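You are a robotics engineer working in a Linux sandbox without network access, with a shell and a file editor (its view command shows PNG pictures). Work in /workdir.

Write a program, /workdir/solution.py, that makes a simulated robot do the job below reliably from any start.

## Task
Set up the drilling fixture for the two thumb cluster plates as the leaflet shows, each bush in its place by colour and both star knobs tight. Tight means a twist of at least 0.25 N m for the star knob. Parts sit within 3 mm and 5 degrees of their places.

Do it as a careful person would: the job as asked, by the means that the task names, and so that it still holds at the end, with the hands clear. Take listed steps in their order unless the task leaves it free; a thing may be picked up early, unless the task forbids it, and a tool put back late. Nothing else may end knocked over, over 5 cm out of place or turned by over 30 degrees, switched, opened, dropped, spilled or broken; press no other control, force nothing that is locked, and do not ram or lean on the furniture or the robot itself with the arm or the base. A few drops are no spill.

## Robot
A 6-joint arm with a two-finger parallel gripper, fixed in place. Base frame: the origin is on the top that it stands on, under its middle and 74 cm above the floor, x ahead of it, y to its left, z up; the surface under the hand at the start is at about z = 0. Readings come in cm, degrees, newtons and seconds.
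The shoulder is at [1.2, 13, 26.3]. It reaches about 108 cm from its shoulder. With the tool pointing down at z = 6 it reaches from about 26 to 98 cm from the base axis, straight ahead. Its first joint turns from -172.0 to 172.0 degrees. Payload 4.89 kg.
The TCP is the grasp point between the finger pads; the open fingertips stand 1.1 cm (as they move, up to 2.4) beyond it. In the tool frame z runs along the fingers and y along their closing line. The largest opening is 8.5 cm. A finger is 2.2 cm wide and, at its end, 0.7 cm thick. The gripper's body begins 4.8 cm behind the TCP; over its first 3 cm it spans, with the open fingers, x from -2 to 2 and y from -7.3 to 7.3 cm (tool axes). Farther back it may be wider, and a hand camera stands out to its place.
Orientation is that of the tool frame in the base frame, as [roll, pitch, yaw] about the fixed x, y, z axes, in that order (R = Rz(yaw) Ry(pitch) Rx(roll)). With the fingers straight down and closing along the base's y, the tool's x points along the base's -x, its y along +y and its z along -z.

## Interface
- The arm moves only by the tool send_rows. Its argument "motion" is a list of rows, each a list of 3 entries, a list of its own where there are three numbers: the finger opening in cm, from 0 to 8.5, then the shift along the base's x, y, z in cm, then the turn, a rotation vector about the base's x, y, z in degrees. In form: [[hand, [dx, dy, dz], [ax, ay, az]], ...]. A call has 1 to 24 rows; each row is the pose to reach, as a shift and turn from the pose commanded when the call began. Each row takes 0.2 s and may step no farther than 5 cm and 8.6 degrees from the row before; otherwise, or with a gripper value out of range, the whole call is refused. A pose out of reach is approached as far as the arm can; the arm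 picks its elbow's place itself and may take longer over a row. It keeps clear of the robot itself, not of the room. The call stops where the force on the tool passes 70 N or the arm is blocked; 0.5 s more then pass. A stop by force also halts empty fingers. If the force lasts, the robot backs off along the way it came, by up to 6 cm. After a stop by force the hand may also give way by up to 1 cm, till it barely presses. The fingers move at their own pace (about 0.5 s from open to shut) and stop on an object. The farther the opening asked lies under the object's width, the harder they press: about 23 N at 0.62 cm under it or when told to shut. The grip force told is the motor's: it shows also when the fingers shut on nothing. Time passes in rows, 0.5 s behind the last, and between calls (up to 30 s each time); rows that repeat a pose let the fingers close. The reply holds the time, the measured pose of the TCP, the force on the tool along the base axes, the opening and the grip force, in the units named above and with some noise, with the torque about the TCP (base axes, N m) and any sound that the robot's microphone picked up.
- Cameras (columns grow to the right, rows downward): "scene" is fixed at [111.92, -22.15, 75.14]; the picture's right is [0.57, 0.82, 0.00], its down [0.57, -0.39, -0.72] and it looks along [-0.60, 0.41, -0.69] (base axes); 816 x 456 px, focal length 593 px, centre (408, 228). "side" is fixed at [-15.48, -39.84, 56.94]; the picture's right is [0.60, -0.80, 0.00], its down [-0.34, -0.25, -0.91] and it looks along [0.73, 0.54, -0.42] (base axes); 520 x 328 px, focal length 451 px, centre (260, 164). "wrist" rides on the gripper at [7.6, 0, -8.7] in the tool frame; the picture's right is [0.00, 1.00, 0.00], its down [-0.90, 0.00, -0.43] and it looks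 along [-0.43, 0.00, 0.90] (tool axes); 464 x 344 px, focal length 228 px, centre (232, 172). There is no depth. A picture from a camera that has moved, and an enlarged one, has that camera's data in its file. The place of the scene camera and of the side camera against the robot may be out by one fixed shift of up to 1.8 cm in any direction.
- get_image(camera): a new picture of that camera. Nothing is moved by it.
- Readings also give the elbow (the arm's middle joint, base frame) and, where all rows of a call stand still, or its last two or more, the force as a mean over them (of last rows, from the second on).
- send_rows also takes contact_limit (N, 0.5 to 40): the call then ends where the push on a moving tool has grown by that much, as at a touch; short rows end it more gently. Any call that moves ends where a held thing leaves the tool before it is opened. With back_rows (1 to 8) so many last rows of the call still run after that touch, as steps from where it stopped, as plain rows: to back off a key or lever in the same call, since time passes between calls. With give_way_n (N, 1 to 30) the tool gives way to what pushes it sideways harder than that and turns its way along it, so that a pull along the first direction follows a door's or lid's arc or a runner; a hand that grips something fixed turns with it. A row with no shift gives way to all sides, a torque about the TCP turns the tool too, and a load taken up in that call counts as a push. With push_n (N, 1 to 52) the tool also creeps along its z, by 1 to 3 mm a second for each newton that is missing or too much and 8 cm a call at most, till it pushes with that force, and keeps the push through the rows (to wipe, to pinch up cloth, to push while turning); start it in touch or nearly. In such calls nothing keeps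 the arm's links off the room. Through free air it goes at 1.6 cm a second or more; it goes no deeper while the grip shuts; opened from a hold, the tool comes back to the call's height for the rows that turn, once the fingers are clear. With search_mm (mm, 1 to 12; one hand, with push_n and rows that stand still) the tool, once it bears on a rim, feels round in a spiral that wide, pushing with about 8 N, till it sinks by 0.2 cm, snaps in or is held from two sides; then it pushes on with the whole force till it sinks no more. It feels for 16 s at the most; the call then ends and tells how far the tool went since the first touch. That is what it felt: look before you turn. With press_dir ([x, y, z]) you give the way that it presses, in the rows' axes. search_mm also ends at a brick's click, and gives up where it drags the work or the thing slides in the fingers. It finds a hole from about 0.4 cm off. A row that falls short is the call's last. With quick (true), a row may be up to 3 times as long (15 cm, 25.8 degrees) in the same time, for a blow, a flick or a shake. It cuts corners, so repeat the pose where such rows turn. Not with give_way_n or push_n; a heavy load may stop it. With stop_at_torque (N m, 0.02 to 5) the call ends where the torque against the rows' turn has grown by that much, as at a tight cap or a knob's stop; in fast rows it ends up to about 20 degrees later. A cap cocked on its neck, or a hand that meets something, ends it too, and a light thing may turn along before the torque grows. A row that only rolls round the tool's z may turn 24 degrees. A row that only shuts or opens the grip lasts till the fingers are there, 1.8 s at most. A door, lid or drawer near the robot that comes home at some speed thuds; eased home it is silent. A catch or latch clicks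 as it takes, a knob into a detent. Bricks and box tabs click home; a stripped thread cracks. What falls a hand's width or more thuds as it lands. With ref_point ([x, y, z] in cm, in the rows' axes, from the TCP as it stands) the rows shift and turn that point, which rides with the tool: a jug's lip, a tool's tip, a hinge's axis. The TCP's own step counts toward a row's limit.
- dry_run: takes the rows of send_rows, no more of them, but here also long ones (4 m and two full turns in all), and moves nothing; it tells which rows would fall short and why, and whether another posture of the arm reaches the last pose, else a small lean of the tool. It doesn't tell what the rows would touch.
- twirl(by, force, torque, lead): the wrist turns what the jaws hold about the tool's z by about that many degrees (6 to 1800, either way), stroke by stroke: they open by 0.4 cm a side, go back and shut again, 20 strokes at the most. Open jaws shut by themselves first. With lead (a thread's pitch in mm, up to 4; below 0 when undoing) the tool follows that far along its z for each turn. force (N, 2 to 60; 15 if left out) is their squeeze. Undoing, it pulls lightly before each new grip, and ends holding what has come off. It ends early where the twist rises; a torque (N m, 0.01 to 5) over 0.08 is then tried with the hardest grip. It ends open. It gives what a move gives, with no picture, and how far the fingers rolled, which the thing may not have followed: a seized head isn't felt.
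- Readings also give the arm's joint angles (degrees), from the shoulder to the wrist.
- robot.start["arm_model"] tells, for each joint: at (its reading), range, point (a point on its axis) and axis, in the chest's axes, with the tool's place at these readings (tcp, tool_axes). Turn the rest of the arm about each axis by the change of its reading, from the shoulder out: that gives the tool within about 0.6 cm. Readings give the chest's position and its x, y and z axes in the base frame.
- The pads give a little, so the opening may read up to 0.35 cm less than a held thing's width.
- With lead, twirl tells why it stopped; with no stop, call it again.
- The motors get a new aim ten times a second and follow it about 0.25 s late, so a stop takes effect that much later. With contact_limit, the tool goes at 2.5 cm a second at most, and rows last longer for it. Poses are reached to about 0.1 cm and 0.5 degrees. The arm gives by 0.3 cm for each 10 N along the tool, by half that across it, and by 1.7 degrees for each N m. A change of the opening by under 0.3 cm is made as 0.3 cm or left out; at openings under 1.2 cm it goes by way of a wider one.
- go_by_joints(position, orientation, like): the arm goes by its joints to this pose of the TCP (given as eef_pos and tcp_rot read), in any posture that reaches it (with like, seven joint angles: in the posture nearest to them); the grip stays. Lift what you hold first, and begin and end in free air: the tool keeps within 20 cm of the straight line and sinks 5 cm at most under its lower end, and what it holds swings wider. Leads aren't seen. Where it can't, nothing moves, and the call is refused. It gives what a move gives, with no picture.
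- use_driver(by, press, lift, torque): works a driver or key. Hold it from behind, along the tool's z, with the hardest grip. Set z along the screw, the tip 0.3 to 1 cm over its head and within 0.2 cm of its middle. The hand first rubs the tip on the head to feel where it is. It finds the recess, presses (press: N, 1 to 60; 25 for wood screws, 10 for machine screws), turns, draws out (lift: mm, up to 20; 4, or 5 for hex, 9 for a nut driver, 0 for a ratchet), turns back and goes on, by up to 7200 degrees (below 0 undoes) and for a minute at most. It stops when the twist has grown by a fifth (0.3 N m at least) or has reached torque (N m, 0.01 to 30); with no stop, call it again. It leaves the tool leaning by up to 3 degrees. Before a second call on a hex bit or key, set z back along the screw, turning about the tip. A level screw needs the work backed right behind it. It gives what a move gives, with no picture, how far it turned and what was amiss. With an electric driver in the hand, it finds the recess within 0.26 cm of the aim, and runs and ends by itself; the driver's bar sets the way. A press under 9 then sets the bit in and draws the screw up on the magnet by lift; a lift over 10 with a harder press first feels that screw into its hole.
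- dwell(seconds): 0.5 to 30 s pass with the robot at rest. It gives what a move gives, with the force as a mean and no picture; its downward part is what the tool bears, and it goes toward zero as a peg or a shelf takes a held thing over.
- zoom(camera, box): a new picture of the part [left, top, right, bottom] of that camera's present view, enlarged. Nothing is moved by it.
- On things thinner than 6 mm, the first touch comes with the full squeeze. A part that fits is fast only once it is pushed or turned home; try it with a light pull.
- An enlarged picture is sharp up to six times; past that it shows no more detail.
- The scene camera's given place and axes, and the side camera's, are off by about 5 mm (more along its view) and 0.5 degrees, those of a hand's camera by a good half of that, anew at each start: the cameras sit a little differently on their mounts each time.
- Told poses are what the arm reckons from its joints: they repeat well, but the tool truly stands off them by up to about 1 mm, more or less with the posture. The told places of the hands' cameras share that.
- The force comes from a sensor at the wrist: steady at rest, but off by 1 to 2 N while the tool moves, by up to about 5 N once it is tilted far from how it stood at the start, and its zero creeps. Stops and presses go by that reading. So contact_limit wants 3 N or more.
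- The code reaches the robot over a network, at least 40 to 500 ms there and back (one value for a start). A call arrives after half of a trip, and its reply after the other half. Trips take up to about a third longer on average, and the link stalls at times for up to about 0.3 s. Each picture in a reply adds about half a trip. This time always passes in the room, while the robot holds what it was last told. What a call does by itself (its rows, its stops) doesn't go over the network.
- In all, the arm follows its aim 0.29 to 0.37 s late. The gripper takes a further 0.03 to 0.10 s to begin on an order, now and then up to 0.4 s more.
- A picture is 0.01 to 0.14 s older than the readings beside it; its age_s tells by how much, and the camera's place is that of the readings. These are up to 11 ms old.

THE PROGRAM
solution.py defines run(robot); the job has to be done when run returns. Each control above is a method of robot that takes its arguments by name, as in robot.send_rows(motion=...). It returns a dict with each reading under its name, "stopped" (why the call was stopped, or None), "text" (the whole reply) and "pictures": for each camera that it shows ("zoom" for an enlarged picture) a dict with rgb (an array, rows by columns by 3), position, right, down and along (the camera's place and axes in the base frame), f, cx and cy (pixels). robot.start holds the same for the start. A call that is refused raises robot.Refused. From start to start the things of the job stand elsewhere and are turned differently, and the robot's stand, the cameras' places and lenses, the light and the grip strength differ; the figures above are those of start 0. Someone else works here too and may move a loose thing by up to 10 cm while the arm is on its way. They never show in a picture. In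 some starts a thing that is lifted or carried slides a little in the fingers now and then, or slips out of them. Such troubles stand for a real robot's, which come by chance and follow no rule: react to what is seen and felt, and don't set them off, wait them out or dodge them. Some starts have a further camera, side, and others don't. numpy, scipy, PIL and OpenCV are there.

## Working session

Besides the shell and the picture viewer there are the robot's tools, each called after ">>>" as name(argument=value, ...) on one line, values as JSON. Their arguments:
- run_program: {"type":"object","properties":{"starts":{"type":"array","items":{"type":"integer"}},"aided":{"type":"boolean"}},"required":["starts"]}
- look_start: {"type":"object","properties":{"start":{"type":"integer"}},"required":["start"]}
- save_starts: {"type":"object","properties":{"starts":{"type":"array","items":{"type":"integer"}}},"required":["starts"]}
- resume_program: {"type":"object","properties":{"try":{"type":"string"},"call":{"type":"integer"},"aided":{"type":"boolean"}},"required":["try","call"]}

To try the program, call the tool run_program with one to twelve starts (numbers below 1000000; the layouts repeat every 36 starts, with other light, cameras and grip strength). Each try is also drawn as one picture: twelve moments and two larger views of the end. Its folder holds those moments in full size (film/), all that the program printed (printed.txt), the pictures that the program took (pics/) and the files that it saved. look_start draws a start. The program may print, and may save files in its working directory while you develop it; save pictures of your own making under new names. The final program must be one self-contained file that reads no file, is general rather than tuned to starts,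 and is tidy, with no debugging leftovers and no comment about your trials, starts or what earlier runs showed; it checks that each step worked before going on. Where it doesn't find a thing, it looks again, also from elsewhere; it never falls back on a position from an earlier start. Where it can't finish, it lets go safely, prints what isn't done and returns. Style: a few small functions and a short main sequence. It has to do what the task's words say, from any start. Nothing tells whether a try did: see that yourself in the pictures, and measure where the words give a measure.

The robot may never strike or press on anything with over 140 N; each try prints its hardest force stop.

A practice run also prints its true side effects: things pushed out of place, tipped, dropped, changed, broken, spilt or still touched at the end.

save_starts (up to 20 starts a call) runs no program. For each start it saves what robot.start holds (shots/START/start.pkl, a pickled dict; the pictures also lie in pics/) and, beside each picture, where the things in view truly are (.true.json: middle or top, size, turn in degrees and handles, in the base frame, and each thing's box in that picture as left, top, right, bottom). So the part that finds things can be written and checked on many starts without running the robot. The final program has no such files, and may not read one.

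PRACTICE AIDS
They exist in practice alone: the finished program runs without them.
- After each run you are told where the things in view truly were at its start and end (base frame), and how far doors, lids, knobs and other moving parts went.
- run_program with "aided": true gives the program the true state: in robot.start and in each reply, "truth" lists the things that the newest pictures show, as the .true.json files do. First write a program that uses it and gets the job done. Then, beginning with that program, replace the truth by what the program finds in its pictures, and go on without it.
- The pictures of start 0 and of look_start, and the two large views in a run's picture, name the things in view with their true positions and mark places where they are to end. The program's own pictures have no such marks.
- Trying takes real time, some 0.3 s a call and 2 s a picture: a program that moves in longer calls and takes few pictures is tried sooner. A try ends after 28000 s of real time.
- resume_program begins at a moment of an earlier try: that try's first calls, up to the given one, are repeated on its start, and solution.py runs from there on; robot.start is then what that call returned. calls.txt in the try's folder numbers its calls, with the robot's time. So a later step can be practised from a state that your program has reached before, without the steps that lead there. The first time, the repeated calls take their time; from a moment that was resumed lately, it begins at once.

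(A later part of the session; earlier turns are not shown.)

```bash
cd /workdir/dev; cat p6_plan.py
```

```text
# ---------------------------------------------------------------- planning

HAND_BOXES = np.array([[(-3.9, 0, -16.0), (3.9, 3.9, -8.5)],          # body
                       [(-5.5, 0, -12.2), (-3.0, 1.9, -7.3)],         # its connector
                       [(3.0, 0, -13.5), (9.9, 2.4, -8.0)],           # camera
                       [(-5.0, 0, -31.0), (5.0, 5.0, -16.0)]])        # wrist
GAPS = (0.6, 0.3)                       # between a pad and the part as the hand comes and goes
MOST_SLANT = 50.0                       # of the tool, from straight down
LIFT = 2.0
PUSH_OPENING = 3.5


def hand_boxes(opening):
    return np.vstack([finger_boxes(opening), HAND_BOXES])


def clearance(pose, boxes, points, upward=1.0):
    """The least gap from boxes, mirrored in y, to the points and the bench. Gaps along the
    boxes' z count `upward` times."""
    middles, halves = boxes.mean(1), np.ptp(boxes, axis=1) / 2
    lowest = pose[2, 3] + middles @ (pose[2, 0], -abs(pose[2, 1]), pose[2, 2]) - halves @ abs(pose[2, :3])
    x, y, z = apply(inv(pose), points).T[:, None]
    (mx, my, mz), (hx, hy, hz) = middles.T[..., None], halves.T[..., None]
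    gaps = np.maximum(np.maximum(abs(x - mx) - hx, abs(abs(y) - my) - hy), (abs(z - mz) - hz) * upward)
    return min(lowest.min() * upward, gaps.min(initial=9.0))


def near(points, pose, radius):
    return points[length(points[:, :2] - pose[:2, 3]) < radius + 0.8 * points[:, 2]]


def is_allowed(tool, spare=0.5):
    """Whether the robot will go there: it keeps its open hand off its own body."""
    return in_reach(tool, spare) and clearance(
        raised(tool, 9), hand_boxes(MAX_OPENING), near(ROBOT_BODY, tool, 9) + (0, 0, 9)) > spare


class Grasp:
    """A pose of the tool in a part's frame, and how poor a hold it gives."""

    def __init__(self, kind, side, lean, slide, depth):
        (spin, self.width, half), (bottom, top) = side, kind.flank
        tips = frame(yaw=spin) @ frame(slide, 0, (bottom + top) / 2, 0, lean) @ DOWN @ frame(z=depth)
        self.style, self.tool = (side, lean, slide), tips @ frame(z=-tip_reach(self.width))
        along = np.clip(slide + np.linspace(-0.9, 0.9, 7), -half, half)
        flank = np.array(np.meshgrid(along, 0, np.linspace(bottom, top, 14))).reshape(3, -1).T
        x, _, z = apply(inv(tips) @ frame(yaw=spin), flank).T
        self.hold = np.mean((abs(x) < 1.0) & (z < 0))
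        self.cost = 0.7 * abs(slide) + 5 * (1 - self.hold) + 0.5 * abs(depth)
        # A thin part is let go this far over its seat, for the fingertips stand out below it.
        lowest = apply(tips, [(-1.1, 0, 0), (1.1, 0, 0)])[:, 2].min()
        self.drop = max(0.0, 0.15 - lowest) if not kind.rests else 0.0


@cache
def grasps(kind):
    leans = range(-180, 180, 6) if kind.rests else range(-48, 49, 6)
    depths = np.arange(np.ptp(kind.flank) / 2 + 0.02, -1.0 if kind.rests else -0.4, -0.12)
    slides = range(-5, 6) if kind.radius > 5 else np.linspace(-0.9, 0.9, 5)
    options = [Grasp(kind, *choice) for choice in product(kind.sides, leans, slides, depths)]
    return [grasp for grasp in options if grasp.hold > 0.33]


def turned(pose, order):
    """All the poses that are the same as this one by an order of symmetry (0: round)."""
    return np.array([pose @ frame(yaw=yaw) for yaw in range(0, 360, 360 // order if order else 15)])


def awkwardness(poses, grasp):
    """For each pose of a part: the cost of a slanting tool, of pads that are not level with each
    other, and of a camera that hangs low."""
    ahead, aside, along, height = (poses[:, 2] @ grasp.tool).T
    slant = np.degrees(np.arccos(np.clip(-along, -1, 1)))
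    cost = slant / 30 + 8 * abs(aside) + 0.3 * np.maximum(0, 8 - (height + 9.9 * ahead - 8 * along))
    return np.where((slant < MOST_SLANT) & (abs(aside) < 0.55), cost, np.inf)


class Access:
    """How the hand gets at a part that has this pose: the tool's pose and the fingers' opening."""

    def __init__(self, pose, grasp, points, least_cost):
        self.pose, self.tool, self.width, self.cost = pose, pose @ grasp.tool, grasp.width, np.inf
        if is_allowed(self.tool) and is_allowed(raised(self.tool, LIFT)) and in_reach(raised(self.tool, 8)):
            shut = clearance(self.tool, finger_boxes(grasp.width), points, 2.5)
            for gap in GAPS if shut > 0.2 else ():
                opening = grasp.width + 2 * gap
                room = min(shut, clearance(self.tool, hand_boxes(opening), points, 2.5))
                cost = least_cost + 6 * max(0.0, 0.55 - room) + 2 * (GAPS[0] - gap)
                if room > 0.2 and cost < self.cost:
                    self.cost, self.opening = cost, opening


def best_access(poses, grasp, points):
    costs, best = awkwardness(poses, grasp), None
    for i in np.flatnonzero(costs < 9):
        costs[i] += abs(posture(poses[i] @ grasp.tool)[2]) / 300
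    for i in np.argsort(costs):
        if costs[i] >= (best.cost if best else 9):
            break
        access = Access(poses[i], grasp, points, costs[i])
        best = access if access.cost < (best.cost if best else np.inf) else best
    return best


def ways(points, part, goals, choice, ceiling):
    """Yields (grasp, access to take the part, access to leave it at a goal), the best first."""
    origins = turned(part.pose, part.kind.order)
    here, there = near(points, part.pose, 11), near(points, goals[0], 11)
    queue = [(grasp.cost + awkwardness(origins, grasp).min() + awkwardness(goals, grasp).min(), i, (grasp,))
             for i, grasp in enumerate(choice)]
    heapq.heapify(queue)
    while queue and queue[0][0] < ceiling:
        _, i, (grasp, *accesses) = heapq.heappop(queue)
        if accesses:
            yield grasp, *accesses
            continue
        take = best_access(origins, grasp, here)
        leave = take and best_access(raised(goals, grasp.drop), grasp, there)
        if leave:
            heapq.heappush(queue, (grasp.cost + take.cost + leave.cost, i, (grasp, take, leave)))


class Load:
    """A part in the hand: its pose in the tool's frame, and how it was taken."""

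    def __init__(self, kind, pose, take):
        self.kind, self.pose, self.take = kind, pose, take


def plan(arm, bench, part, goals, height, straight=False, ceiling=13.0):
    """The best way to take a part and bring it down from this height to one of the goals,
    that the arm can follow: (access to take it, access to leave it), or None."""
    choice = [grasp for grasp in grasps(part.kind) if grasp.style[1] == 0 or not straight]
    points, tried = bench.obstacles(without=part), set()
    for grasp, take, leave in ways(points, part, goals, choice, ceiling):
        if grasp.style not in tried:
            tried.add(grasp.style)
            load, lifted = Load(part.kind, inv(grasp.tool), take), raised(take.tool, LIFT)
            come = next(routes(bench.obstacles(), arm.pose, hover(take.tool, part), take.opening), None)
            carry = come and next(routes(points, lifted, raised(leave.tool, height), take.width, load), None)
            if carry and arm.can_follow(*come, take.tool, lifted, *carry, leave.tool):
                return take, leave
        if len(tried) > 15:
            break
    return None


def hover(tool, part, margin=1.0):
    """The tool's pose, drawn up along its pads till the fingertips are clear of the part."""
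    up = unit(np.array([0, 0, 1]) - tool[2, 1] * tool[:3, 1])
    return frame(*up * (min(part.span, 2 * part.kind.height + 1) + margin)) @ tool


def routes(points, start, goal, opening, load=None):
    """Yields lists of poses that lead up, across and down to the goal, clear of these points."""
    boxes = hand_boxes(opening)

    def room(tool):
        close = near(points, tool, 16)
        gap = clearance(tool, boxes, close) if is_allowed(tool, 0.2) else -9.0
        if load is None:
            return gap
        box = np.array([[(-load.kind.half[0], 0, 0), (*load.kind.half, load.kind.height)]])
        return min(gap, clearance(tool @ load.pose, box, close))
    first, last = (min(1.0, room(tool) - 0.15) for tool in (start, goal))
    options = product((0, 1.5, 3, 5, 8, 12, 18, 26), (0, 4, 10, 20), (0, 10, 20))
    for rise, leave, come in sorted(options, key=lambda o: o[0] + (o[1] + o[2]) / 3):
        z = max(start[2, 3], goal[2, 3]) + rise
        poses = [start, drawn_in(start, leave), drawn_in(at_height(start, z), leave),
                 drawn_in(at_height(goal, z), come), drawn_in(goal, come), goal]
        if all(room(tool) > margin for a, b, margin in zip(poses, poses[1:], (first, first, 1.0, last, last))
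               for tool in rows_through([a, b], 1.5, 9.0)):
            yield [b for a, b in zip(poses, poses[1:]) if not is_same(a, b)] or [goal]


def drawn_in(tool, distance):
    """The same pose, this much nearer to the middle of the arm's reach, or more if need be."""
    way = (tool[:3, 3] - SHOULDER) * (1, 1, 0)
    way = unit(way) * 55 - way
    poses = [frame(*(unit(way) * min(d, length(way)))) @ tool for d in range(distance, 40, 2)]
    return next((pose for pose in poses if is_allowed(pose)), tool)


def free_spots(bench, part):
    """Places on the bare bench, within easy reach, where a part can be set down."""
    bare = cv2.distanceTransform((bench.map.classes["bench"] > 0.5).astype(np.uint8), cv2.DIST_L2, 5)
    spots = bench.map.points(np.argwhere(bare > 6 * bench.map.scale)[::7, ::-1]) * (1, 1, 0)
    spots = spots[abs(length(spots - SHOULDER * (1, 1, 0)) - 56) < 18]
    gaps = cKDTree(bench.obstacles(without=part)[:, :2]).query(spots[:, :2])[0]
    cost = length(spots - part.middle) + length(spots - bench.fixture[:3, 3]) + 20 * np.maximum(0, 11 - gaps)
    cost[gaps < part.kind.radius + 1.5] = np.inf
    for _ in range(3):
        if cost.min(initial=np.inf) < np.inf:
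            spot = spots[cost.argmin()]
            cost[length(spots - spot) < 8] = np.inf
            yield spot


def waysides(bench, part):
    """Yields sets of poses in which a part could be set down so that it is better to take."""
    kind = part.kind
    rests = [(0, 0)] + [rest for rest in kind.rests if rest[0] < min(100, tilt_of(part.pose) + 10)]
    yaws = bearing(bench.fixture[:, 0]) + np.array((-90, 90) if kind.order == 1 else range(0, 360, 15))
    for spot, rest in product(list(free_spots(bench, part)), rests[::-1] if kind is PIN else rests):
        for fall in (0, 0.7) if rest[0] == 90 or kind is STRAP else (0,):
            yield np.array([stance(kind, spot, fall, yaw, rest) for yaw in yaws])


def pushes(bench, plate):
    """Yields the tool's first and last pose for sliding a plate toward the middle of its stand,
    with both fingers behind its long edge."""
    middle = apply(inv(plate.pose), np.mean([slot[:3, 3] for slot in bench.slots], axis=0))
    ahead = plate.pose @ frame(yaw=90 * np.sign(middle[1]))
    points = bench.obstacles(without=plate)
    for lean, turn in product(range(12, 50, 6), (0, 180)) if 3 < abs(middle[1]) < 6 else ():
        sine, cosine = np.sin(np.radians(lean)), np.cos(np.radians(lean))
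        tips = frame(-3.3 - 1.1 * cosine - 0.9 * sine / cosine, 0, 1.1 * sine - 0.6, 0, lean)
        first = ahead @ tips @ frame(yaw=turn) @ DOWN @ frame(z=-tip_reach(PUSH_OPENING))
        last = frame(*ahead[:3, 0] * 6.0) @ first
        if all(is_allowed(tool) and clearance(tool, hand_boxes(PUSH_OPENING), points) > 0.3
               for tool in (hover(first, plate), first, last)):
            yield first, last
```

```bash
cd /workdir/dev; cat p7_do.py p9_main.py
```

```text
# ---------------------------------------------------------------- looking

SAFE_HEIGHT = 38.0


def go_to(arm, bench, goal):
    """Goes to a pose, round whatever is in the way; False if there is no such way."""
    for path in islice(routes(bench.obstacles(), arm.pose, goal, arm.width, arm.load), 4):
        if arm.can_follow(*path):
            for pose in path:
                arm.move(pose, 4.8 if arm.load is None else 3.5)
            return True
    return False


def travel(arm, bench, goal):
    if not go_to(arm, bench, goal):
        raise Trouble("there is no clear way")


def withdraw(arm, bench):
    """Takes the hand up to a pose high in front of the fixture."""
    travel(arm, bench, drawn_in(bench.fixture @ frame(0, -8, SAFE_HEIGHT - 6) @ DOWN, 0))


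def viewpoints(arm, point, distance, yaw=None):
    """Poses in reach from which the camera looks down at a point, the steepest first."""
    outward = bearing(point - SHOULDER) if yaw is None else yaw
    for lean, turn in product((8, 0, 18, -8, -16, 28, -24, -32, -40), (0, -40, 40, -90, 90)):
        tool = viewpoint(point, distance, outward + turn, lean)
        if in_reach(tool, 1.5) and arm.can_follow(tool):
            yield tool


def look_from_high(arm, point, distance, yaw=None):
    """Goes over everything to a view of this point, and takes pictures."""
    for tool in viewpoints(arm, point, distance, yaw):
        tool = at_height(tool, max(tool[2, 3], SAFE_HEIGHT - 6))
        if in_reach(tool, 0.5):
            arm.move(tool)
            return True
    return False


def find_fixture(arm, camera):
    """Looks for the base where the scene camera is aimed, and then all round there."""
    scene = arm.robot.start["pictures"]["scene"]
    along = np.array(scene["along"])
    aim = scene["position"] - along * scene["position"][2] / along[2]
    around = frame(*aim, bearing(aim - SHOULDER))
    arm.move(at_height(arm.pose, SAFE_HEIGHT))
    arm.move(frame(*(apply(around, (-8, 0, SAFE_HEIGHT)) - arm.pose[:3, 3]) * 0.6) @ arm.pose)
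    pictures = []
    for offset in [(0, 0, 0), (-22, 0, 0), (12, 0, 0), (-10, -22, 0), (-10, 15, 0)]:
        if look_from_high(arm, apply(around, offset), 52):
            pictures += camera.wide()
            camera.bench = bench_colour(pictures)
            view = TopView(pictures, camera.bench, raised(around, BASE_TOP), (110, 110), 3)
            for _, spot, _ in sightings(view, BASE, 0.72):
                pose, share = fit(BASE, at_height(spot, 0), pictures, (1, 1, 0.5, 0, 0, 5), 1.0)
                if share > 0.45:
                    ahead = pose[:3, 0] @ (pose[:3, 3] - SHOULDER) > 0
                    return at_height(pose, 0) @ frame(yaw=0 if ahead else 180)
    raise Trouble("the fixture's base was not found")


def survey(arm, bench, shift=0.0):
    """Looks over the whole work area, and notes the easel and the loose parts."""
    camera, pictures = bench.camera, []
    arm.grip(MAX_OPENING)
    if bench.easel is not None:
        withdraw(arm, bench)
    for x in (-24, 2, 27):
        point = apply(bench.fixture, (x + shift / 3, shift, 0))
        if look_from_high(arm, point, 45, bearing(bench.fixture[:, 0])):
            pictures += camera.wide()
    return pictures


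def take_stock(bench, pictures):
    colour = bench.camera.bench = bench_colour(pictures)
    bench.map = TopView(pictures, colour, bench.fixture, (90, 76), 3)
    if bench.easel is None:
        bench.easel = find_easel(bench.map)
    if bench.easel is None:
        raise Trouble("the leaflet was not found")
    bench.update(TopView(pictures, colour, raised(bench.fixture, VIEW_HEIGHT), (90, 76), 5))


def calibrate(arm, bench, overview):
    """Measures the base's pose and the error of the camera's mount, from three sides."""
    camera, pictures, seen = bench.camera, [], []
    corners = BASE.hull[::25]
    for x, yaw, lean in ((7, 60, 5), (0, -10, 15), (-7, -80, 5)):
        point = apply(bench.fixture, (x, 0, BASE_TOP))
        tool = viewpoint(point, 26, bearing(bench.fixture[:, 0]) + yaw, lean)
        travel(arm, bench, tool)
        pair = camera.wide()
        pose, _ = fit(BASE, bench.fixture, pair, (1, 1, 0.5, 0, 0, 5), 1.2)
        pose, share = fit(BASE, pose, pair, (1, 1, 0.5, 0, 0, 5), 0.6)
        pictures += pair
        seen += [(pair[0].told, apply(pair[0].to_camera @ pose, corners))] if share > 0.5 else []

    def misses(x):
        points = apply(bench.fixture @ frame(x[0], x[1], 0, x[2]), corners)
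        return np.concatenate([x[3:]] + [(apply(inv(told @ twist(x[3:6], x[6:])), points) - there).ravel()
                                         for told, there in seen])
    x = least_squares(misses, np.zeros(9)).x
    pose, pictures = bench.fixture @ frame(x[0], x[1], 0, x[2]), pictures + overview
    for picture in pictures:
        picture.correct(twist(x[3:6], x[6:]))
    for span in (0.25, 0.12):
        pose, share = fit(BASE, pose, pictures, (1, 1, 0, 0, 0, 3), span, (0.3, 0.3, 0.4, 0.3, 0.3, 0.3))
    if share < 0.6:
        raise Trouble("the fixture's base could not be measured")
    bench.fixture, camera.error = pose, inv(pictures[0].told) @ pictures[0].camera


def has_room(bench, tool):
    return is_allowed(tool, 1.5) and clearance(tool, hand_boxes(MAX_OPENING), bench.obstacles()) > 2


def look_near(arm, bench, point):
    """Looks down at a point from nearby, and returns the loose parts around it."""
    for tool in viewpoints(arm, point, 30):
        if has_room(bench, tool) and go_to(arm, bench, tool):
            centre = frame(point[0], point[1], VIEW_HEIGHT)
            return bench.update(TopView([bench.camera.ahead()], bench.camera.bench, centre, (36, 36), 6))
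    return []


def look_around(arm, bench, point):
    """Pictures of a point's surroundings from three sides."""
    outward, pictures = bearing(point - SHOULDER), []
    tools = [viewpoint(point, 28, outward + turn, lean)
             for turn, lean in product(range(-90, 91, 30), (-32, -22, -12, 8, 26))]
    tools = [tool for tool in tools if has_room(bench, tool)]

    def merit(tool):
        eye = (tool @ CAMERA_MOUNT)[:3, 3]
        spread = min([length(eye - picture.eye) for picture in pictures] + [15])
        return spread - abs(length((eye - point)[:2]) - 9) / 2 - length(turn_of(tool @ inv(arm.pose))) / 60
    while tools and len(pictures) < 3:
        if go_to(arm, bench, tools.pop(int(np.argmax([merit(tool) for tool in tools])))):
            pictures.append(bench.camera.ahead())
    return pictures


def hunt(arm, bench, kind, point):
    """Searches round a point for a part that may lie anyhow and on anything; it is the stray then."""
    point = np.array([point[0], point[1], 2.0])
    arm.grip(MAX_OPENING)
    pictures = look_around(arm, bench, point)
    bench.stray = bench.search(kind, point, pictures) if len(pictures) > 1 else None
    return bench.stray


def known_parts(arm, bench, kind):
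    """Yields the known loose parts of a kind, each one just seen from nearby."""
    known = [part.middle for part in bench.loose if part.kind is kind]
    for point in sorted(known, key=lambda p: length(p - bench.fixture[:3, 3])):
        found = [part for part in look_near(arm, bench, point) if part.kind is kind]
        part = min(found, key=lambda part: length(part.middle - point), default=None)
        if part is not None and part.share < 0.65:
            bench.forget(part)
            part = hunt(arm, bench, kind, part.middle)
        if part is not None:
            yield part


def locate(arm, bench, kind):
    """Yields parts of a kind: the stray first, then those known, then what a new search finds."""
    if bench.stray is not None and hunt(arm, bench, kind, bench.stray.middle):
        yield bench.stray
    yield from known_parts(arm, bench, kind)
    for shift in (0.0, -9.0, 6.0):
        take_stock(bench, survey(arm, bench, shift))
        yield from known_parts(arm, bench, kind)
        spots = list(apply(bench.fixture, [(-8, 0, 0), (8, 0, 0), (26, 0, 0)])) if shift < 0 else []
        for spot in bench.odd_spots(kind)[:3] + spots:
            if hunt(arm, bench, kind, spot):
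                yield bench.stray


# ---------------------------------------------------------------- handling

def lower(arm, tool, force, step=0.3):
    """Goes down to a pose or till it touches; returns the height that is still missing."""
    arm.glide(tool, step, contact_limit=force)
    return arm.pose[2, 3] - tool[2, 3]


def is_holding(arm):
    return arm.load is not None and abs(arm.width - arm.load.take.width + 0.1) < 0.4


def check_hold(arm):
    if not is_holding(arm):
        raise Trouble(f"the {arm.load.kind.name} is not in the hand")


def take_hold(arm, bench, part, take):
    kind = part.kind
    arm.opening = min(MAX_OPENING, take.opening + 2.0)
    travel(arm, bench, hover(take.tool, part))
    may_turn = kind.order > 0 or 10 < tilt_of(part.pose) < 170
    pose, share = fit(kind, take.pose, [bench.camera.close_up(kind, take.pose)],
                      (1, 1, 0, 0, 0, 10 * may_turn), 0.5)
    if share < (0.45 if apart(pose, take.pose) < 0.25 else 0.68):
        raise Trouble(f"the {kind.name} is no longer where it was")
    bench.forget(part)
    bench.stray = Part(kind, pose)
    tool = pose @ inv(take.pose) @ take.tool
    arm.opening = take.opening
    arm.move(hover(tool, part, 0.7))
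    if lower(arm, tool, 6, 0.45) > 0.15:
        raise Trouble(f"the fingers met something beside the {kind.name}")
    arm.grip(0.0)
    arm.load, bench.stray = Load(kind, inv(arm.pose) @ pose, take), None
    check_hold(arm)


def lift(arm):
    arm.move(raised(arm.pose, LIFT), 0.7)
    check_hold(arm)


def look_in_hand(arm, bench):
    """Measures how the part sits in the hand now."""
    load, kind = arm.load, arm.load.kind
    check_hold(arm)
    picture = bench.camera.close_up(kind, arm.pose @ load.pose)
    guess = picture.tool @ load.pose
    pose, share = fit(kind, guess, [picture], (0.3, 0.3, 0, 0, 0, 3 * bool(kind.order)), 0.3)
    slid, slid_share = fit(kind, guess, [picture], FREE, 0.8)
    if slid_share > share + (0.25 if share > 0.55 else 0.1):
        pose, share = slid, slid_share
    if share > 0.45:
        load.pose = inv(picture.tool) @ pose


def line_up(arm, bench, goal, entry):
    """Holds the part just over its pin or hole; returns the tool's pose for its seat."""
    look_in_hand(arm, bench)
    tool = goal @ inv(arm.load.pose)
    for _ in range(2):
        arm.move(raised(tool, entry + 0.5 - goal[2, 3]))
    return tool


def seat(arm, bench, goal, entry):
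    """Lowers the held part over its pin or into its hole."""
    for _ in range(3):
        tool = line_up(arm, bench, goal, entry)
        if lower(arm, raised(tool, -0.1), 8) > 0.35 and is_holding(arm):
            arm.send([arm.pose] * 3, push_n=10, search_mm=4, press_dir=[0, 0, -1])
        check_hold(arm)
        if arm.pose[2, 3] - tool[2, 3] < np.clip((entry - goal[2, 3]) / 2, 0.25, 0.8):
            return
        arm.move(at_height(arm.pose, tool[2, 3] + entry + 0.8 - goal[2, 3]), 0.7)
    raise Trouble(f"the {arm.load.kind.name} does not go into its place")


def tighten(arm, goal):
    """Screws the knob that is held on its stud down till it is tight, or else takes it off."""
    check_hold(arm)
    seated = (goal @ inv(arm.load.pose))[2, 3]
    for _ in range(6):
        arm.read(arm.robot.twirl(by=1800, force=20, torque=KNOB_TORQUE, lead=PITCH_MM))
        tight = "torque asked for" in arm.text
        if tight and arm.pose[2, 3] < seated + 0.5:
            return
        if tight or arm.pose[2, 3] < seated - 0.8:
            break
    for _ in range(4):
        if not is_holding(arm):
            arm.read(arm.robot.twirl(by=-1800, force=20, torque=2 * KNOB_TORQUE, lead=-PITCH_MM))
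    raise Trouble("the star knob does not run down to its seat")


def let_go(arm, bench, opening):
    """Opens the fingers and draws them clear. What they held is the stray then."""
    if arm.load is not None:
        bench.stray, arm.load = Part(arm.load.kind, arm.pose @ arm.load.pose), None
    arm.grip(opening)
    arm.glide(raised(arm.pose, 4.0), 1.5)


def set_down(arm, bench, access):
    tool = access.pose @ inv(arm.load.pose)
    travel(arm, bench, raised(tool, LIFT))
    lower(arm, raised(tool, -0.1), 4)
    let_go(arm, bench, access.opening)


def free_hand(arm, bench):
    """After a trouble: a part that is still held goes back to where it was taken."""
    try:
        if is_holding(arm):
            return set_down(arm, bench, arm.load.take)
    except Trouble:
        if is_holding(arm):
            lower(arm, at_height(arm.pose, 0), 4)
    return let_go(arm, bench, max(arm.width, 1.0) + 0.6)


def slide_along_stand(arm, bench, plate):
    """Slides a plate along its stand, away from where the hand has no room to take it."""
    for first, last in pushes(bench, plate):
        arm.grip(PUSH_OPENING)
        if arm.can_follow(raised(last, 8), hover(first, plate), first, last) and go_to(arm, bench, hover(first, plate)):
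            bench.forget(plate)
            bench.stray = plate
            if lower(arm, first, 6) > 0.15 or arm.glide(last, 0.5, contact_limit=10):
                raise Trouble("the plate does not slide")
            bench.stray = Part(PLATE, last @ inv(first) @ plate.pose)
            arm.move(frame(*(first - last)[:3, 3] / 10) @ hover(last, plate, 2.0), 1.0)
            return True
    return False


def make_handy(arm, bench, part):
    """Brings a part to where, or into the way in which, it can be taken for fitting."""
    if part.kind is PLATE and len(bench.slots) == 2 and slide_along_stand(arm, bench, part):
        return True
    for goals in waysides(bench, part):
        way = plan(arm, bench, part, goals, LIFT)
        if way is not None:
            take_hold(arm, bench, part, way[0])
            lift(arm)
            set_down(arm, bench, way[1])
            return True
    return False


def carry_out(arm, bench, part, way, entry):
    """Takes a part and fits it; True if that has shown it to be in its place."""
    take, leave = way
    on_stud = part.kind is KNOB and is_at(part.pose, leave.pose, 1.5)
    take_hold(arm, bench, part, take)
    if not on_stud:
        lift(arm)
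        travel(arm, bench, at_height(leave.pose, entry + 1.2) @ inv(arm.load.pose))
    if part.kind is not KNOB:
        seat(arm, bench, leave.pose, entry)
    else:
        if not on_stud:
            lower(arm, line_up(arm, bench, leave.pose, entry), 5, 0.2)
        tighten(arm, leave.pose)
    let_go(arm, bench, leave.opening)
    return part.kind is KNOB


def bring(arm, bench, kind, goal, entry):
    """Brings a part of this kind to its place, or at least to where it is better to take.
    True if it is known to be in its place."""
    goals, height = turned(goal, 0 if kind is KNOB else kind.order), entry + 1.2 - goal[2, 3]
    for part in locate(arm, bench, kind):
        if kind is not KNOB and any(is_at(part.pose, pose, 0.3) for pose in goals):
            return True
        way = plan(arm, bench, part, goals, height, kind is KNOB, {PIN: 13.0, PLATE: 7.0}.get(kind, 8.0))
        if way is None and make_handy(arm, bench, part):
            return False
        way = way or plan(arm, bench, part, goals, height, kind is KNOB)
        if way is not None:
            return carry_out(arm, bench, part, way, entry)
    raise Trouble(f"no {kind.name} was found that can be taken")


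def is_at(pose, goal, height):
    return (apart(pose, goal) < 0.45 and abs(pose[2, 3] - goal[2, 3]) < height and tilt_of(pose) < 8
            and (length(turn_of(pose @ inv(goal))) < 20 or height > 1))


def is_seen_at(bench, goal):
    """Whether the part that has just left the hand is seen in its place."""
    part = bench.stray
    if part is None or part.kind is KNOB or apart(part.pose, goal) > 0.8:
        return False
    pose, share = fit(part.kind, goal, [bench.camera.close_up(part.kind, goal)])
    return share > (0.72 if part.kind is PLATE else 0.5) and apart(pose, goal) < 0.45


# ---------------------------------------------------------------- the job

def prepare(arm):
    """Finds and measures everything on the bench."""
    camera = Camera(arm)
    bench = Bench(camera, find_fixture(arm, camera))
    overview = survey(arm, bench)
    take_stock(bench, overview)
    calibrate(arm, bench, overview)
    bench.easel, bench.slots = None, []
    take_stock(bench, overview)
    return bench


def do_step(arm, bench, kind, goal, entry):
    for _ in range(10):
        try:
            done = bring(arm, bench, kind, goal, entry)
        except Trouble as trouble:
            print(f"Trying again: {trouble}.")
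            free_hand(arm, bench)
            done = False
        if done or is_seen_at(bench, goal):
            bench.stray = None
            bench.fitted.append(Part(kind, goal))
            return
    raise Trouble(f"the {kind.name} could not be fitted")


def run(robot):
    arm = Arm(robot)
    steps = [(kind, frame(x, y, z), entry) for kind, places, z, entry in LEAFLET for x, y in places]
    try:
        bench = prepare(arm)
        while steps:
            kind, place, entry = steps[0]
            do_step(arm, bench, kind, bench.fixture @ place, entry)
            steps.pop(0)
        arm.move(raised(arm.pose, 15))
    except (Trouble, robot.Refused) as trouble:
        print(f"Stopped: {trouble}. Not fitted: {', '.join(kind.name for kind, _, _ in steps)}.")
```

```bash
cd /workdir/dev; cat dbg.py drop.py short.py; cat ../lg.sh
```

```text
# ================================================================ DEV ONLY
import pickle as _pk, time as _tm, traceback as _tb
np.set_printoptions(precision=2, suppress=True, linewidth=200)
_L = []; _T = []; _F = []; _S = {}
def _log(*a):
    _L.append("%6.1f c%-4d " % (_S.get('t', 0), _S.get('n', 0)) + " ".join(str(x) for x in a))
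def _fx(p):
    b = _S.get('bench')
    return (inv(b.fixture) @ p)[:3, 3] if b else p[:3, 3]
class _Robot:
    def __init__(s, r): s._r = r; s.start = r.start; s.Refused = r.Refused
    def __getattr__(s, name):
        f = getattr(s._r, name)
        def g(**k):
            rep = f(**k); _S['n'] = _S.get('n', 0) + 1
            if 'time_s' in rep: _S['t'] = rep['time_s']
            if 'truth' in rep and name == 'zoom': _S['truth'] = rep['truth']; _T.append((_S['n'], rep['truth']))
            extra = {a: b for a, b in k.items() if a not in ('motion', 'camera', 'box')}
            if name == 'dry_run':
                if 'fall short' in rep['text']: _S['dry'] = _S.get('dry', 0) + 1; _S['drytext'] = rep['text']
            elif name != 'zoom' and (rep.get('stopped') or name != 'send_rows' or 'search_mm' in k or 'push_n' in k or 'out of reach' in rep['text'] or 'sound' in rep['text'] or 'heard' in rep['text']):
                t = rep['text']; _log('   ', name, extra, '|', t[t.find('chest axes') + 64:][:230].replace('\n', ' '), _fx(frame(*rep['eef_pos'])), np.array(rep['wrist_force']), 'w', rep['gripper_width'], [(a, b) for a, b in rep.items() if 'sound' in a or 'hear' in a])
            return rep
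        return g
def _wrap(name, after):
    f = globals()[name]
    def g(*a, **k):
        t = _tm.process_time()
        r = f(*a, **k); after(r, a, _tm.process_time() - t); return r
    globals()[name] = g
import sys as _sys
def _fit(r, a, dt):
    who = _sys._getframe(2).f_code.co_name
    if who == '<genexpr>': who = _sys._getframe(3).f_code.co_name
    if who in ('identify', '<listcomp>', 'find_rack', 'refine'): return
    d = r[0] @ inv(a[1]); m = apply(a[1], a[0].middle)
    _log('    fit', who, a[0].name, 'share %.2f' % r[1], 'd', apply(d, m) - m, 'rot', turn_of(d))
    _F.append(dict(who=who, n=_S['n'], kind=a[0].name, guess=a[1], pose=r[0], share=r[1],
                   pics=[dict(jpg=cv2.imencode('.png', p.rgb.astype(np.uint8))[1], focal=p.focal, centre=p.centre, told=p.told, camera=p.camera, opening=p.opening) for p in a[2][:1]]))
_wrap('fit', _fit)
_wrap('plan', lambda r, a, dt: _log('  plan', a[2].kind.name, _fx(a[2].pose), 'tilt %.0f' % tilt_of(a[2].pose), 'to', _fx(a[3][0]), '%.0f' % tilt_of(a[3][0]), 'cpu %.1f dry %d' % (dt, _S.pop('dry', 0)), None if r is None else 'slant %.0f/%.0f tool %s take %.1f/%.2f leave %.1f/%.2f' % (tilt_of(r[0].tool @ DOWN), tilt_of(r[1].tool @ DOWN), (inv(r[0].pose) @ r[0].tool)[:3, 3], r[0].cost, r[0].opening, r[1].cost, r[1].opening)))
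_wrap('go_to', lambda r, a, dt: (not r or dt > 3) and _log('    go_to', r, _fx(a[2]), 'cpu %.1f' % dt, _S.get('drytext', '')[:150]))
_wrap('slide_along_stand', lambda r, a, dt: _log('  slide', r))
_H = []
def _pic(p): return dict(jpg=cv2.imencode('.png', p.rgb.astype(np.uint8))[1], focal=p.focal, centre=p.centre, told=p.told, camera=p.camera, opening=p.opening)
_search = Bench.search
def _srch(b, kind, point, pictures):
    t = _tm.process_time(); r = _search(b, kind, point, pictures)
    tr = [x for x in _S.get('truth', []) if x['name'].split()[-1] == kind.name.split()[-1]]
    _log('  HUNT', kind.name, 'at', _fx(frame(*point)), 'cpu %.0f' % (_tm.process_time() - t), None if r is None else ('mid', r.middle, 'fx', _fx(frame(*r.middle)), 'tilt %.0f share %.2f' % (tilt_of(r.pose), r.share)), 'truth', [(x['centre'], x['tilt']) for x in tr])
    _H.append(dict(n=_S['n'], kind=kind.name, point=point, pics=[_pic(p) for p in pictures], colour=b.camera.bench, fixture=b.fixture, easel=b.easel, rack=b.rack, slots=list(b.slots),
                   loose=[(p.kind.name, p.pose) for p in b.loose], fitted=[(p.kind.name, p.pose) for p in b.fitted], truth=tr, found=r and r.pose))
    return r
Bench.search = _srch
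_wrap('lower', lambda r, a, dt: _log('    lower missing %.2f' % r, 'w %.2f' % a[0].width))
_wrap('look_near', lambda r, a, dt: _log('  near', [(p.kind.name, _fx(p.pose).round(1).tolist(), round(float(p.share), 2)) for p in r]))
_wrap('take_stock', lambda r, a, dt: (_S.update(bench=a[0]), _log('stock', len(a[0].loose), [(p.kind.name, _fx(p.pose).round(1).tolist()) for p in a[0].loose], 'easel', _fx(a[0].easel))))
_wrap('calibrate', lambda r, a, dt: _log('cal', a[1].fixture[:3, 3], bearing(a[1].fixture[:, 0]).round(2), a[1].camera.error[:3, 3], turn_of(a[1].camera.error)))
_wrap('do_step', lambda r, a, dt: _log('DONE', a[2].name))
_print = print
def print(*a):
    _log('PRINT', *a)
    if not str(a[0]).startswith('Trying'): _print(*a)
_run = run
def run(robot):
    try:
        _run(_Robot(robot))
    except Exception:
        _log(_tb.format_exc()); _print(_tb.format_exc()[-900:])
    finally:
        open('log.txt', 'w').write("\n".join(_L) + "\n")
        b = _S.get('bench')
        _pk.dump(dict(truth=_T, fits=_F, hunts=_H, fixture=b.fixture if b else None), open('fits.pkl', 'wb'))
        _print('t=%.0f retries=%d' % (_S.get('t', 0), sum('Trying' in l for l in _L)))

# forced drops, for testing the recovery
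import time as _t2
_R = np.random.default_rng(int(_t2.time() * 1000) % 100000)
_lift = lift
def lift(arm):
    _S['drops'] = _S.get('drops', 0)
    _S['doom'] = int(_R.integers(3, 26)) if _R.random() < (0.55 if _S['drops'] < 1 else 0.2) else None
    _lift(arm)
_send = Arm.send
def _snd(arm, rows, **o):
    d = _S.get('doom')
    if arm.load is None or d is None or o: return _send(arm, rows, **o)
    if d >= len(rows):
        _S['doom'] = d - len(rows); return _send(arm, rows)
    _S['doom'] = None; _S['drops'] += 1
    m = arm.motion(rows[:d + 1] + rows[d:d + 1] * 6)
    for r in m[max(0, d - 1):d + 3]: r[0] = min(8.5, arm.load.take.width + 1.5)
    arm.read(arm.robot.send_rows(motion=m))
    _log('  DROP', arm.load.kind.name, _fx(arm.pose @ arm.load.pose))
    return 'the held thing left the tool'
Arm.send = _snd
_step = do_step
def do_step(arm, bench, kind, goal, entry):
    _S['drops'] = 0
    try: _step(arm, bench, kind, goal, entry)
    except Trouble as t: print('FAILED', t); bench.stray = None

def tighten(arm, goal):
    check_hold(arm); arm.read(arm.robot.twirl(by=400, force=20, torque=KNOB_TORQUE, lead=PITCH_MM))

LEAFLET = LEAFLET[:5]
#!/bin/bash
# lg.sh run pattern-context
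grep -n -B${3:-6} -A${4:-2} -m${5:-1} "$2" runs/$1/log.txt | cut -c1-${W:-250}
```

```bash
cd /workdir; W=260 ./lg.sh 021_start3 "Stopped" 14 3; echo ------; W=260 ./lg.sh 021_start6 "Stopped" 14 3
```

```text
84- 315.6 c241      lower missing 0.11 w 1.95
85- 318.7 c244      fit is_seen_at gold bush share 0.93 d [0.07 0.06 0.  ] rot [ 0.    0.   -0.03]
86- 318.7 c244  DONE gold bush
87- 323.7 c249    near [('clamp strap', [8.5, -8.4, -0.0], 0.89), ('gold bush', [18.0, -21.6, 0.0], 0.83), ('black bush', [23.0, -17.4, -0.0], 0.81)]
88- 323.7 c250    plan gold bush [ 17.96 -21.59   0.  ] tilt 0 to [3.  1.3 3.4] 0 cpu 1.5 dry 0 slant 0/0 tool [0.  0.  3.6] take 0.0/3.15 leave 0.0/3.15
89- 330.5 c254      fit take_hold gold bush share 0.84 d [-0.03 -0.01  0.  ] rot [0. 0. 0.]
90- 334.3 c256      lower missing -0.00 w 3.12
91- 342.5 c261    DROP gold bush [ 10.44 -10.15   6.98]
92- 342.5 c261  PRINT Trying again: a move was stopped (the held thing left the tool).
93- 359.4 c276    HUNT gold bush at [ 10.44 -10.15   2.  ] cpu 4 ('mid', array([68.83,  5.75,  0.88]), 'fx', array([ 13.83, -17.8 ,   0.88]), 'tilt 90 share 0.79') truth [([51.5, 22.2, 4.4], 0), ([70.5, 26.9, 1.0], 0), ([78.1, 6.1, 1.0], 0), ([68.8, 5.7, 1.0],
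94- 359.4 c276    plan gold bush [ 14.39 -17.03   0.88] tilt 90 to [3.  1.3 3.4] 0 cpu 0.6 dry 0 None
95- 359.4 c277    plan gold bush [ 14.39 -17.03   0.88] tilt 90 to [  0.17 -19.5   -0.  ] 0 cpu 0.4 dry 0 slant 42/48 tool [1.93 0.   2.7 ] take 3.4/3.15 leave 1.6/3.15
96- 368.9 c281      fit take_hold gold bush share 0.73 d [-0.    0.18  0.  ] rot [-0.   -0.    2.75]
97- 372.7 c283      lower missing -0.01 w 3.20
98: 377.3 c287  PRINT Stopped: row 2 steps farther than a row can; nothing moved. Not fitted: gold bush, black bush, black bush, clamp strap, clamp strap, clamp washer, clamp washer, star knob, star knob.
------
36- 115.2 c148    plan locating pin [11.08  0.66  2.07] tilt 90 to [-10.5  -25.17  -0.  ] 0 cpu 0.5 dry 0 None
37- 115.2 c162    plan locating pin [11.08  0.66  2.07] tilt 90 to [ 14.1 -28.5   0.5] 90 cpu 4.2 dry 14 None
38- 115.2 c176    plan locating pin [11.08  0.66  2.07] tilt 90 to [ 14.1 -28.5   1.2] 90 cpu 4.2 dry 14 None
39- 115.2 c176    plan locating pin [11.08  0.66  2.07] tilt 90 to [ 16.5 -28.5  -0. ] 0 cpu 0.5 dry 0 None
40- 115.2 c176    plan locating pin [11.08  0.66  2.07] tilt 90 to [ 5.4 -1.3  0.4] 0 cpu 0.5 dry 0 None
41- 177.6 c192  stock 12 [('drill template', [13.0, 12.8, -0.0]), ('backing board', [-14.1, 11.8, -0.0]), ('thumb cluster plate', [-30.5, -10.5, 1.4]), ('thumb cluster plate', [-31.1, -1.3, 1.4]), ('clamp strap', [3.4, -24.7, -0.0]), ('clamp strap', [1.8, -10.
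42- 184.7 c197    near [('gold bush', [10.2, -9.2, -0.0], 0.95), ('black bush', [41.3, -1.6, 1.0], 0.59), ('clamp washer', [32.0, 1.2, 2.0], 1.0), ('clamp washer', [28.0, 1.2, 2.0], 1.0), ('locating pin', [24.0, 1.2, 0.6], 1.0)]
43- 184.7 c198    plan locating pin [24.01  1.19  0.6 ] tilt 0 to [ 5.4 -1.3  0.4] 0 cpu 0.3 dry 0 slant 0/0 tool [0. 0. 5.] take 0.0/2.20 leave 0.0/2.20
44- 192.5 c202      fit take_hold locating pin share 0.18 d [0.03 0.03 0.  ] rot [0. 0. 0.]
45- 192.5 c202  PRINT Trying again: the locating pin is no longer where it was.
46- 209.2 c217    HUNT locating pin at [10.02 -1.5   2.  ] cpu 3 ('mid', array([69.93, 27.08,  2.35]), 'fx', array([10.04, -1.45,  2.35]), 'tilt 90 share 0.76') truth [([54.3, 29.9, 2.8], 0), ([69.9, 27.1, 2.3], 90)]
47- 209.2 c219    plan locating pin [11.11  0.7   2.35] tilt 90 to [ 5.4 -1.3  0.4] 0 cpu 0.8 dry 1 slant 42/48 tool [2.08 0.   4.87] take 4.7/2.20 leave 1.8/2.20
48- 218.3 c223      fit take_hold locating pin share 0.80 d [-0.06 -0.25  0.  ] rot [0.   0.   0.32]
49- 221.7 c225      lower missing 0.05 w 2.24
50: 226.2 c229  PRINT Stopped: row 1 steps farther than a row can; nothing moved. Not fitted: locating pin, backing board, thumb cluster plate, thumb cluster plate, drill template, gold bush, gold bush, black bush, black bush, clamp strap, clamp strap, clamp w
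```

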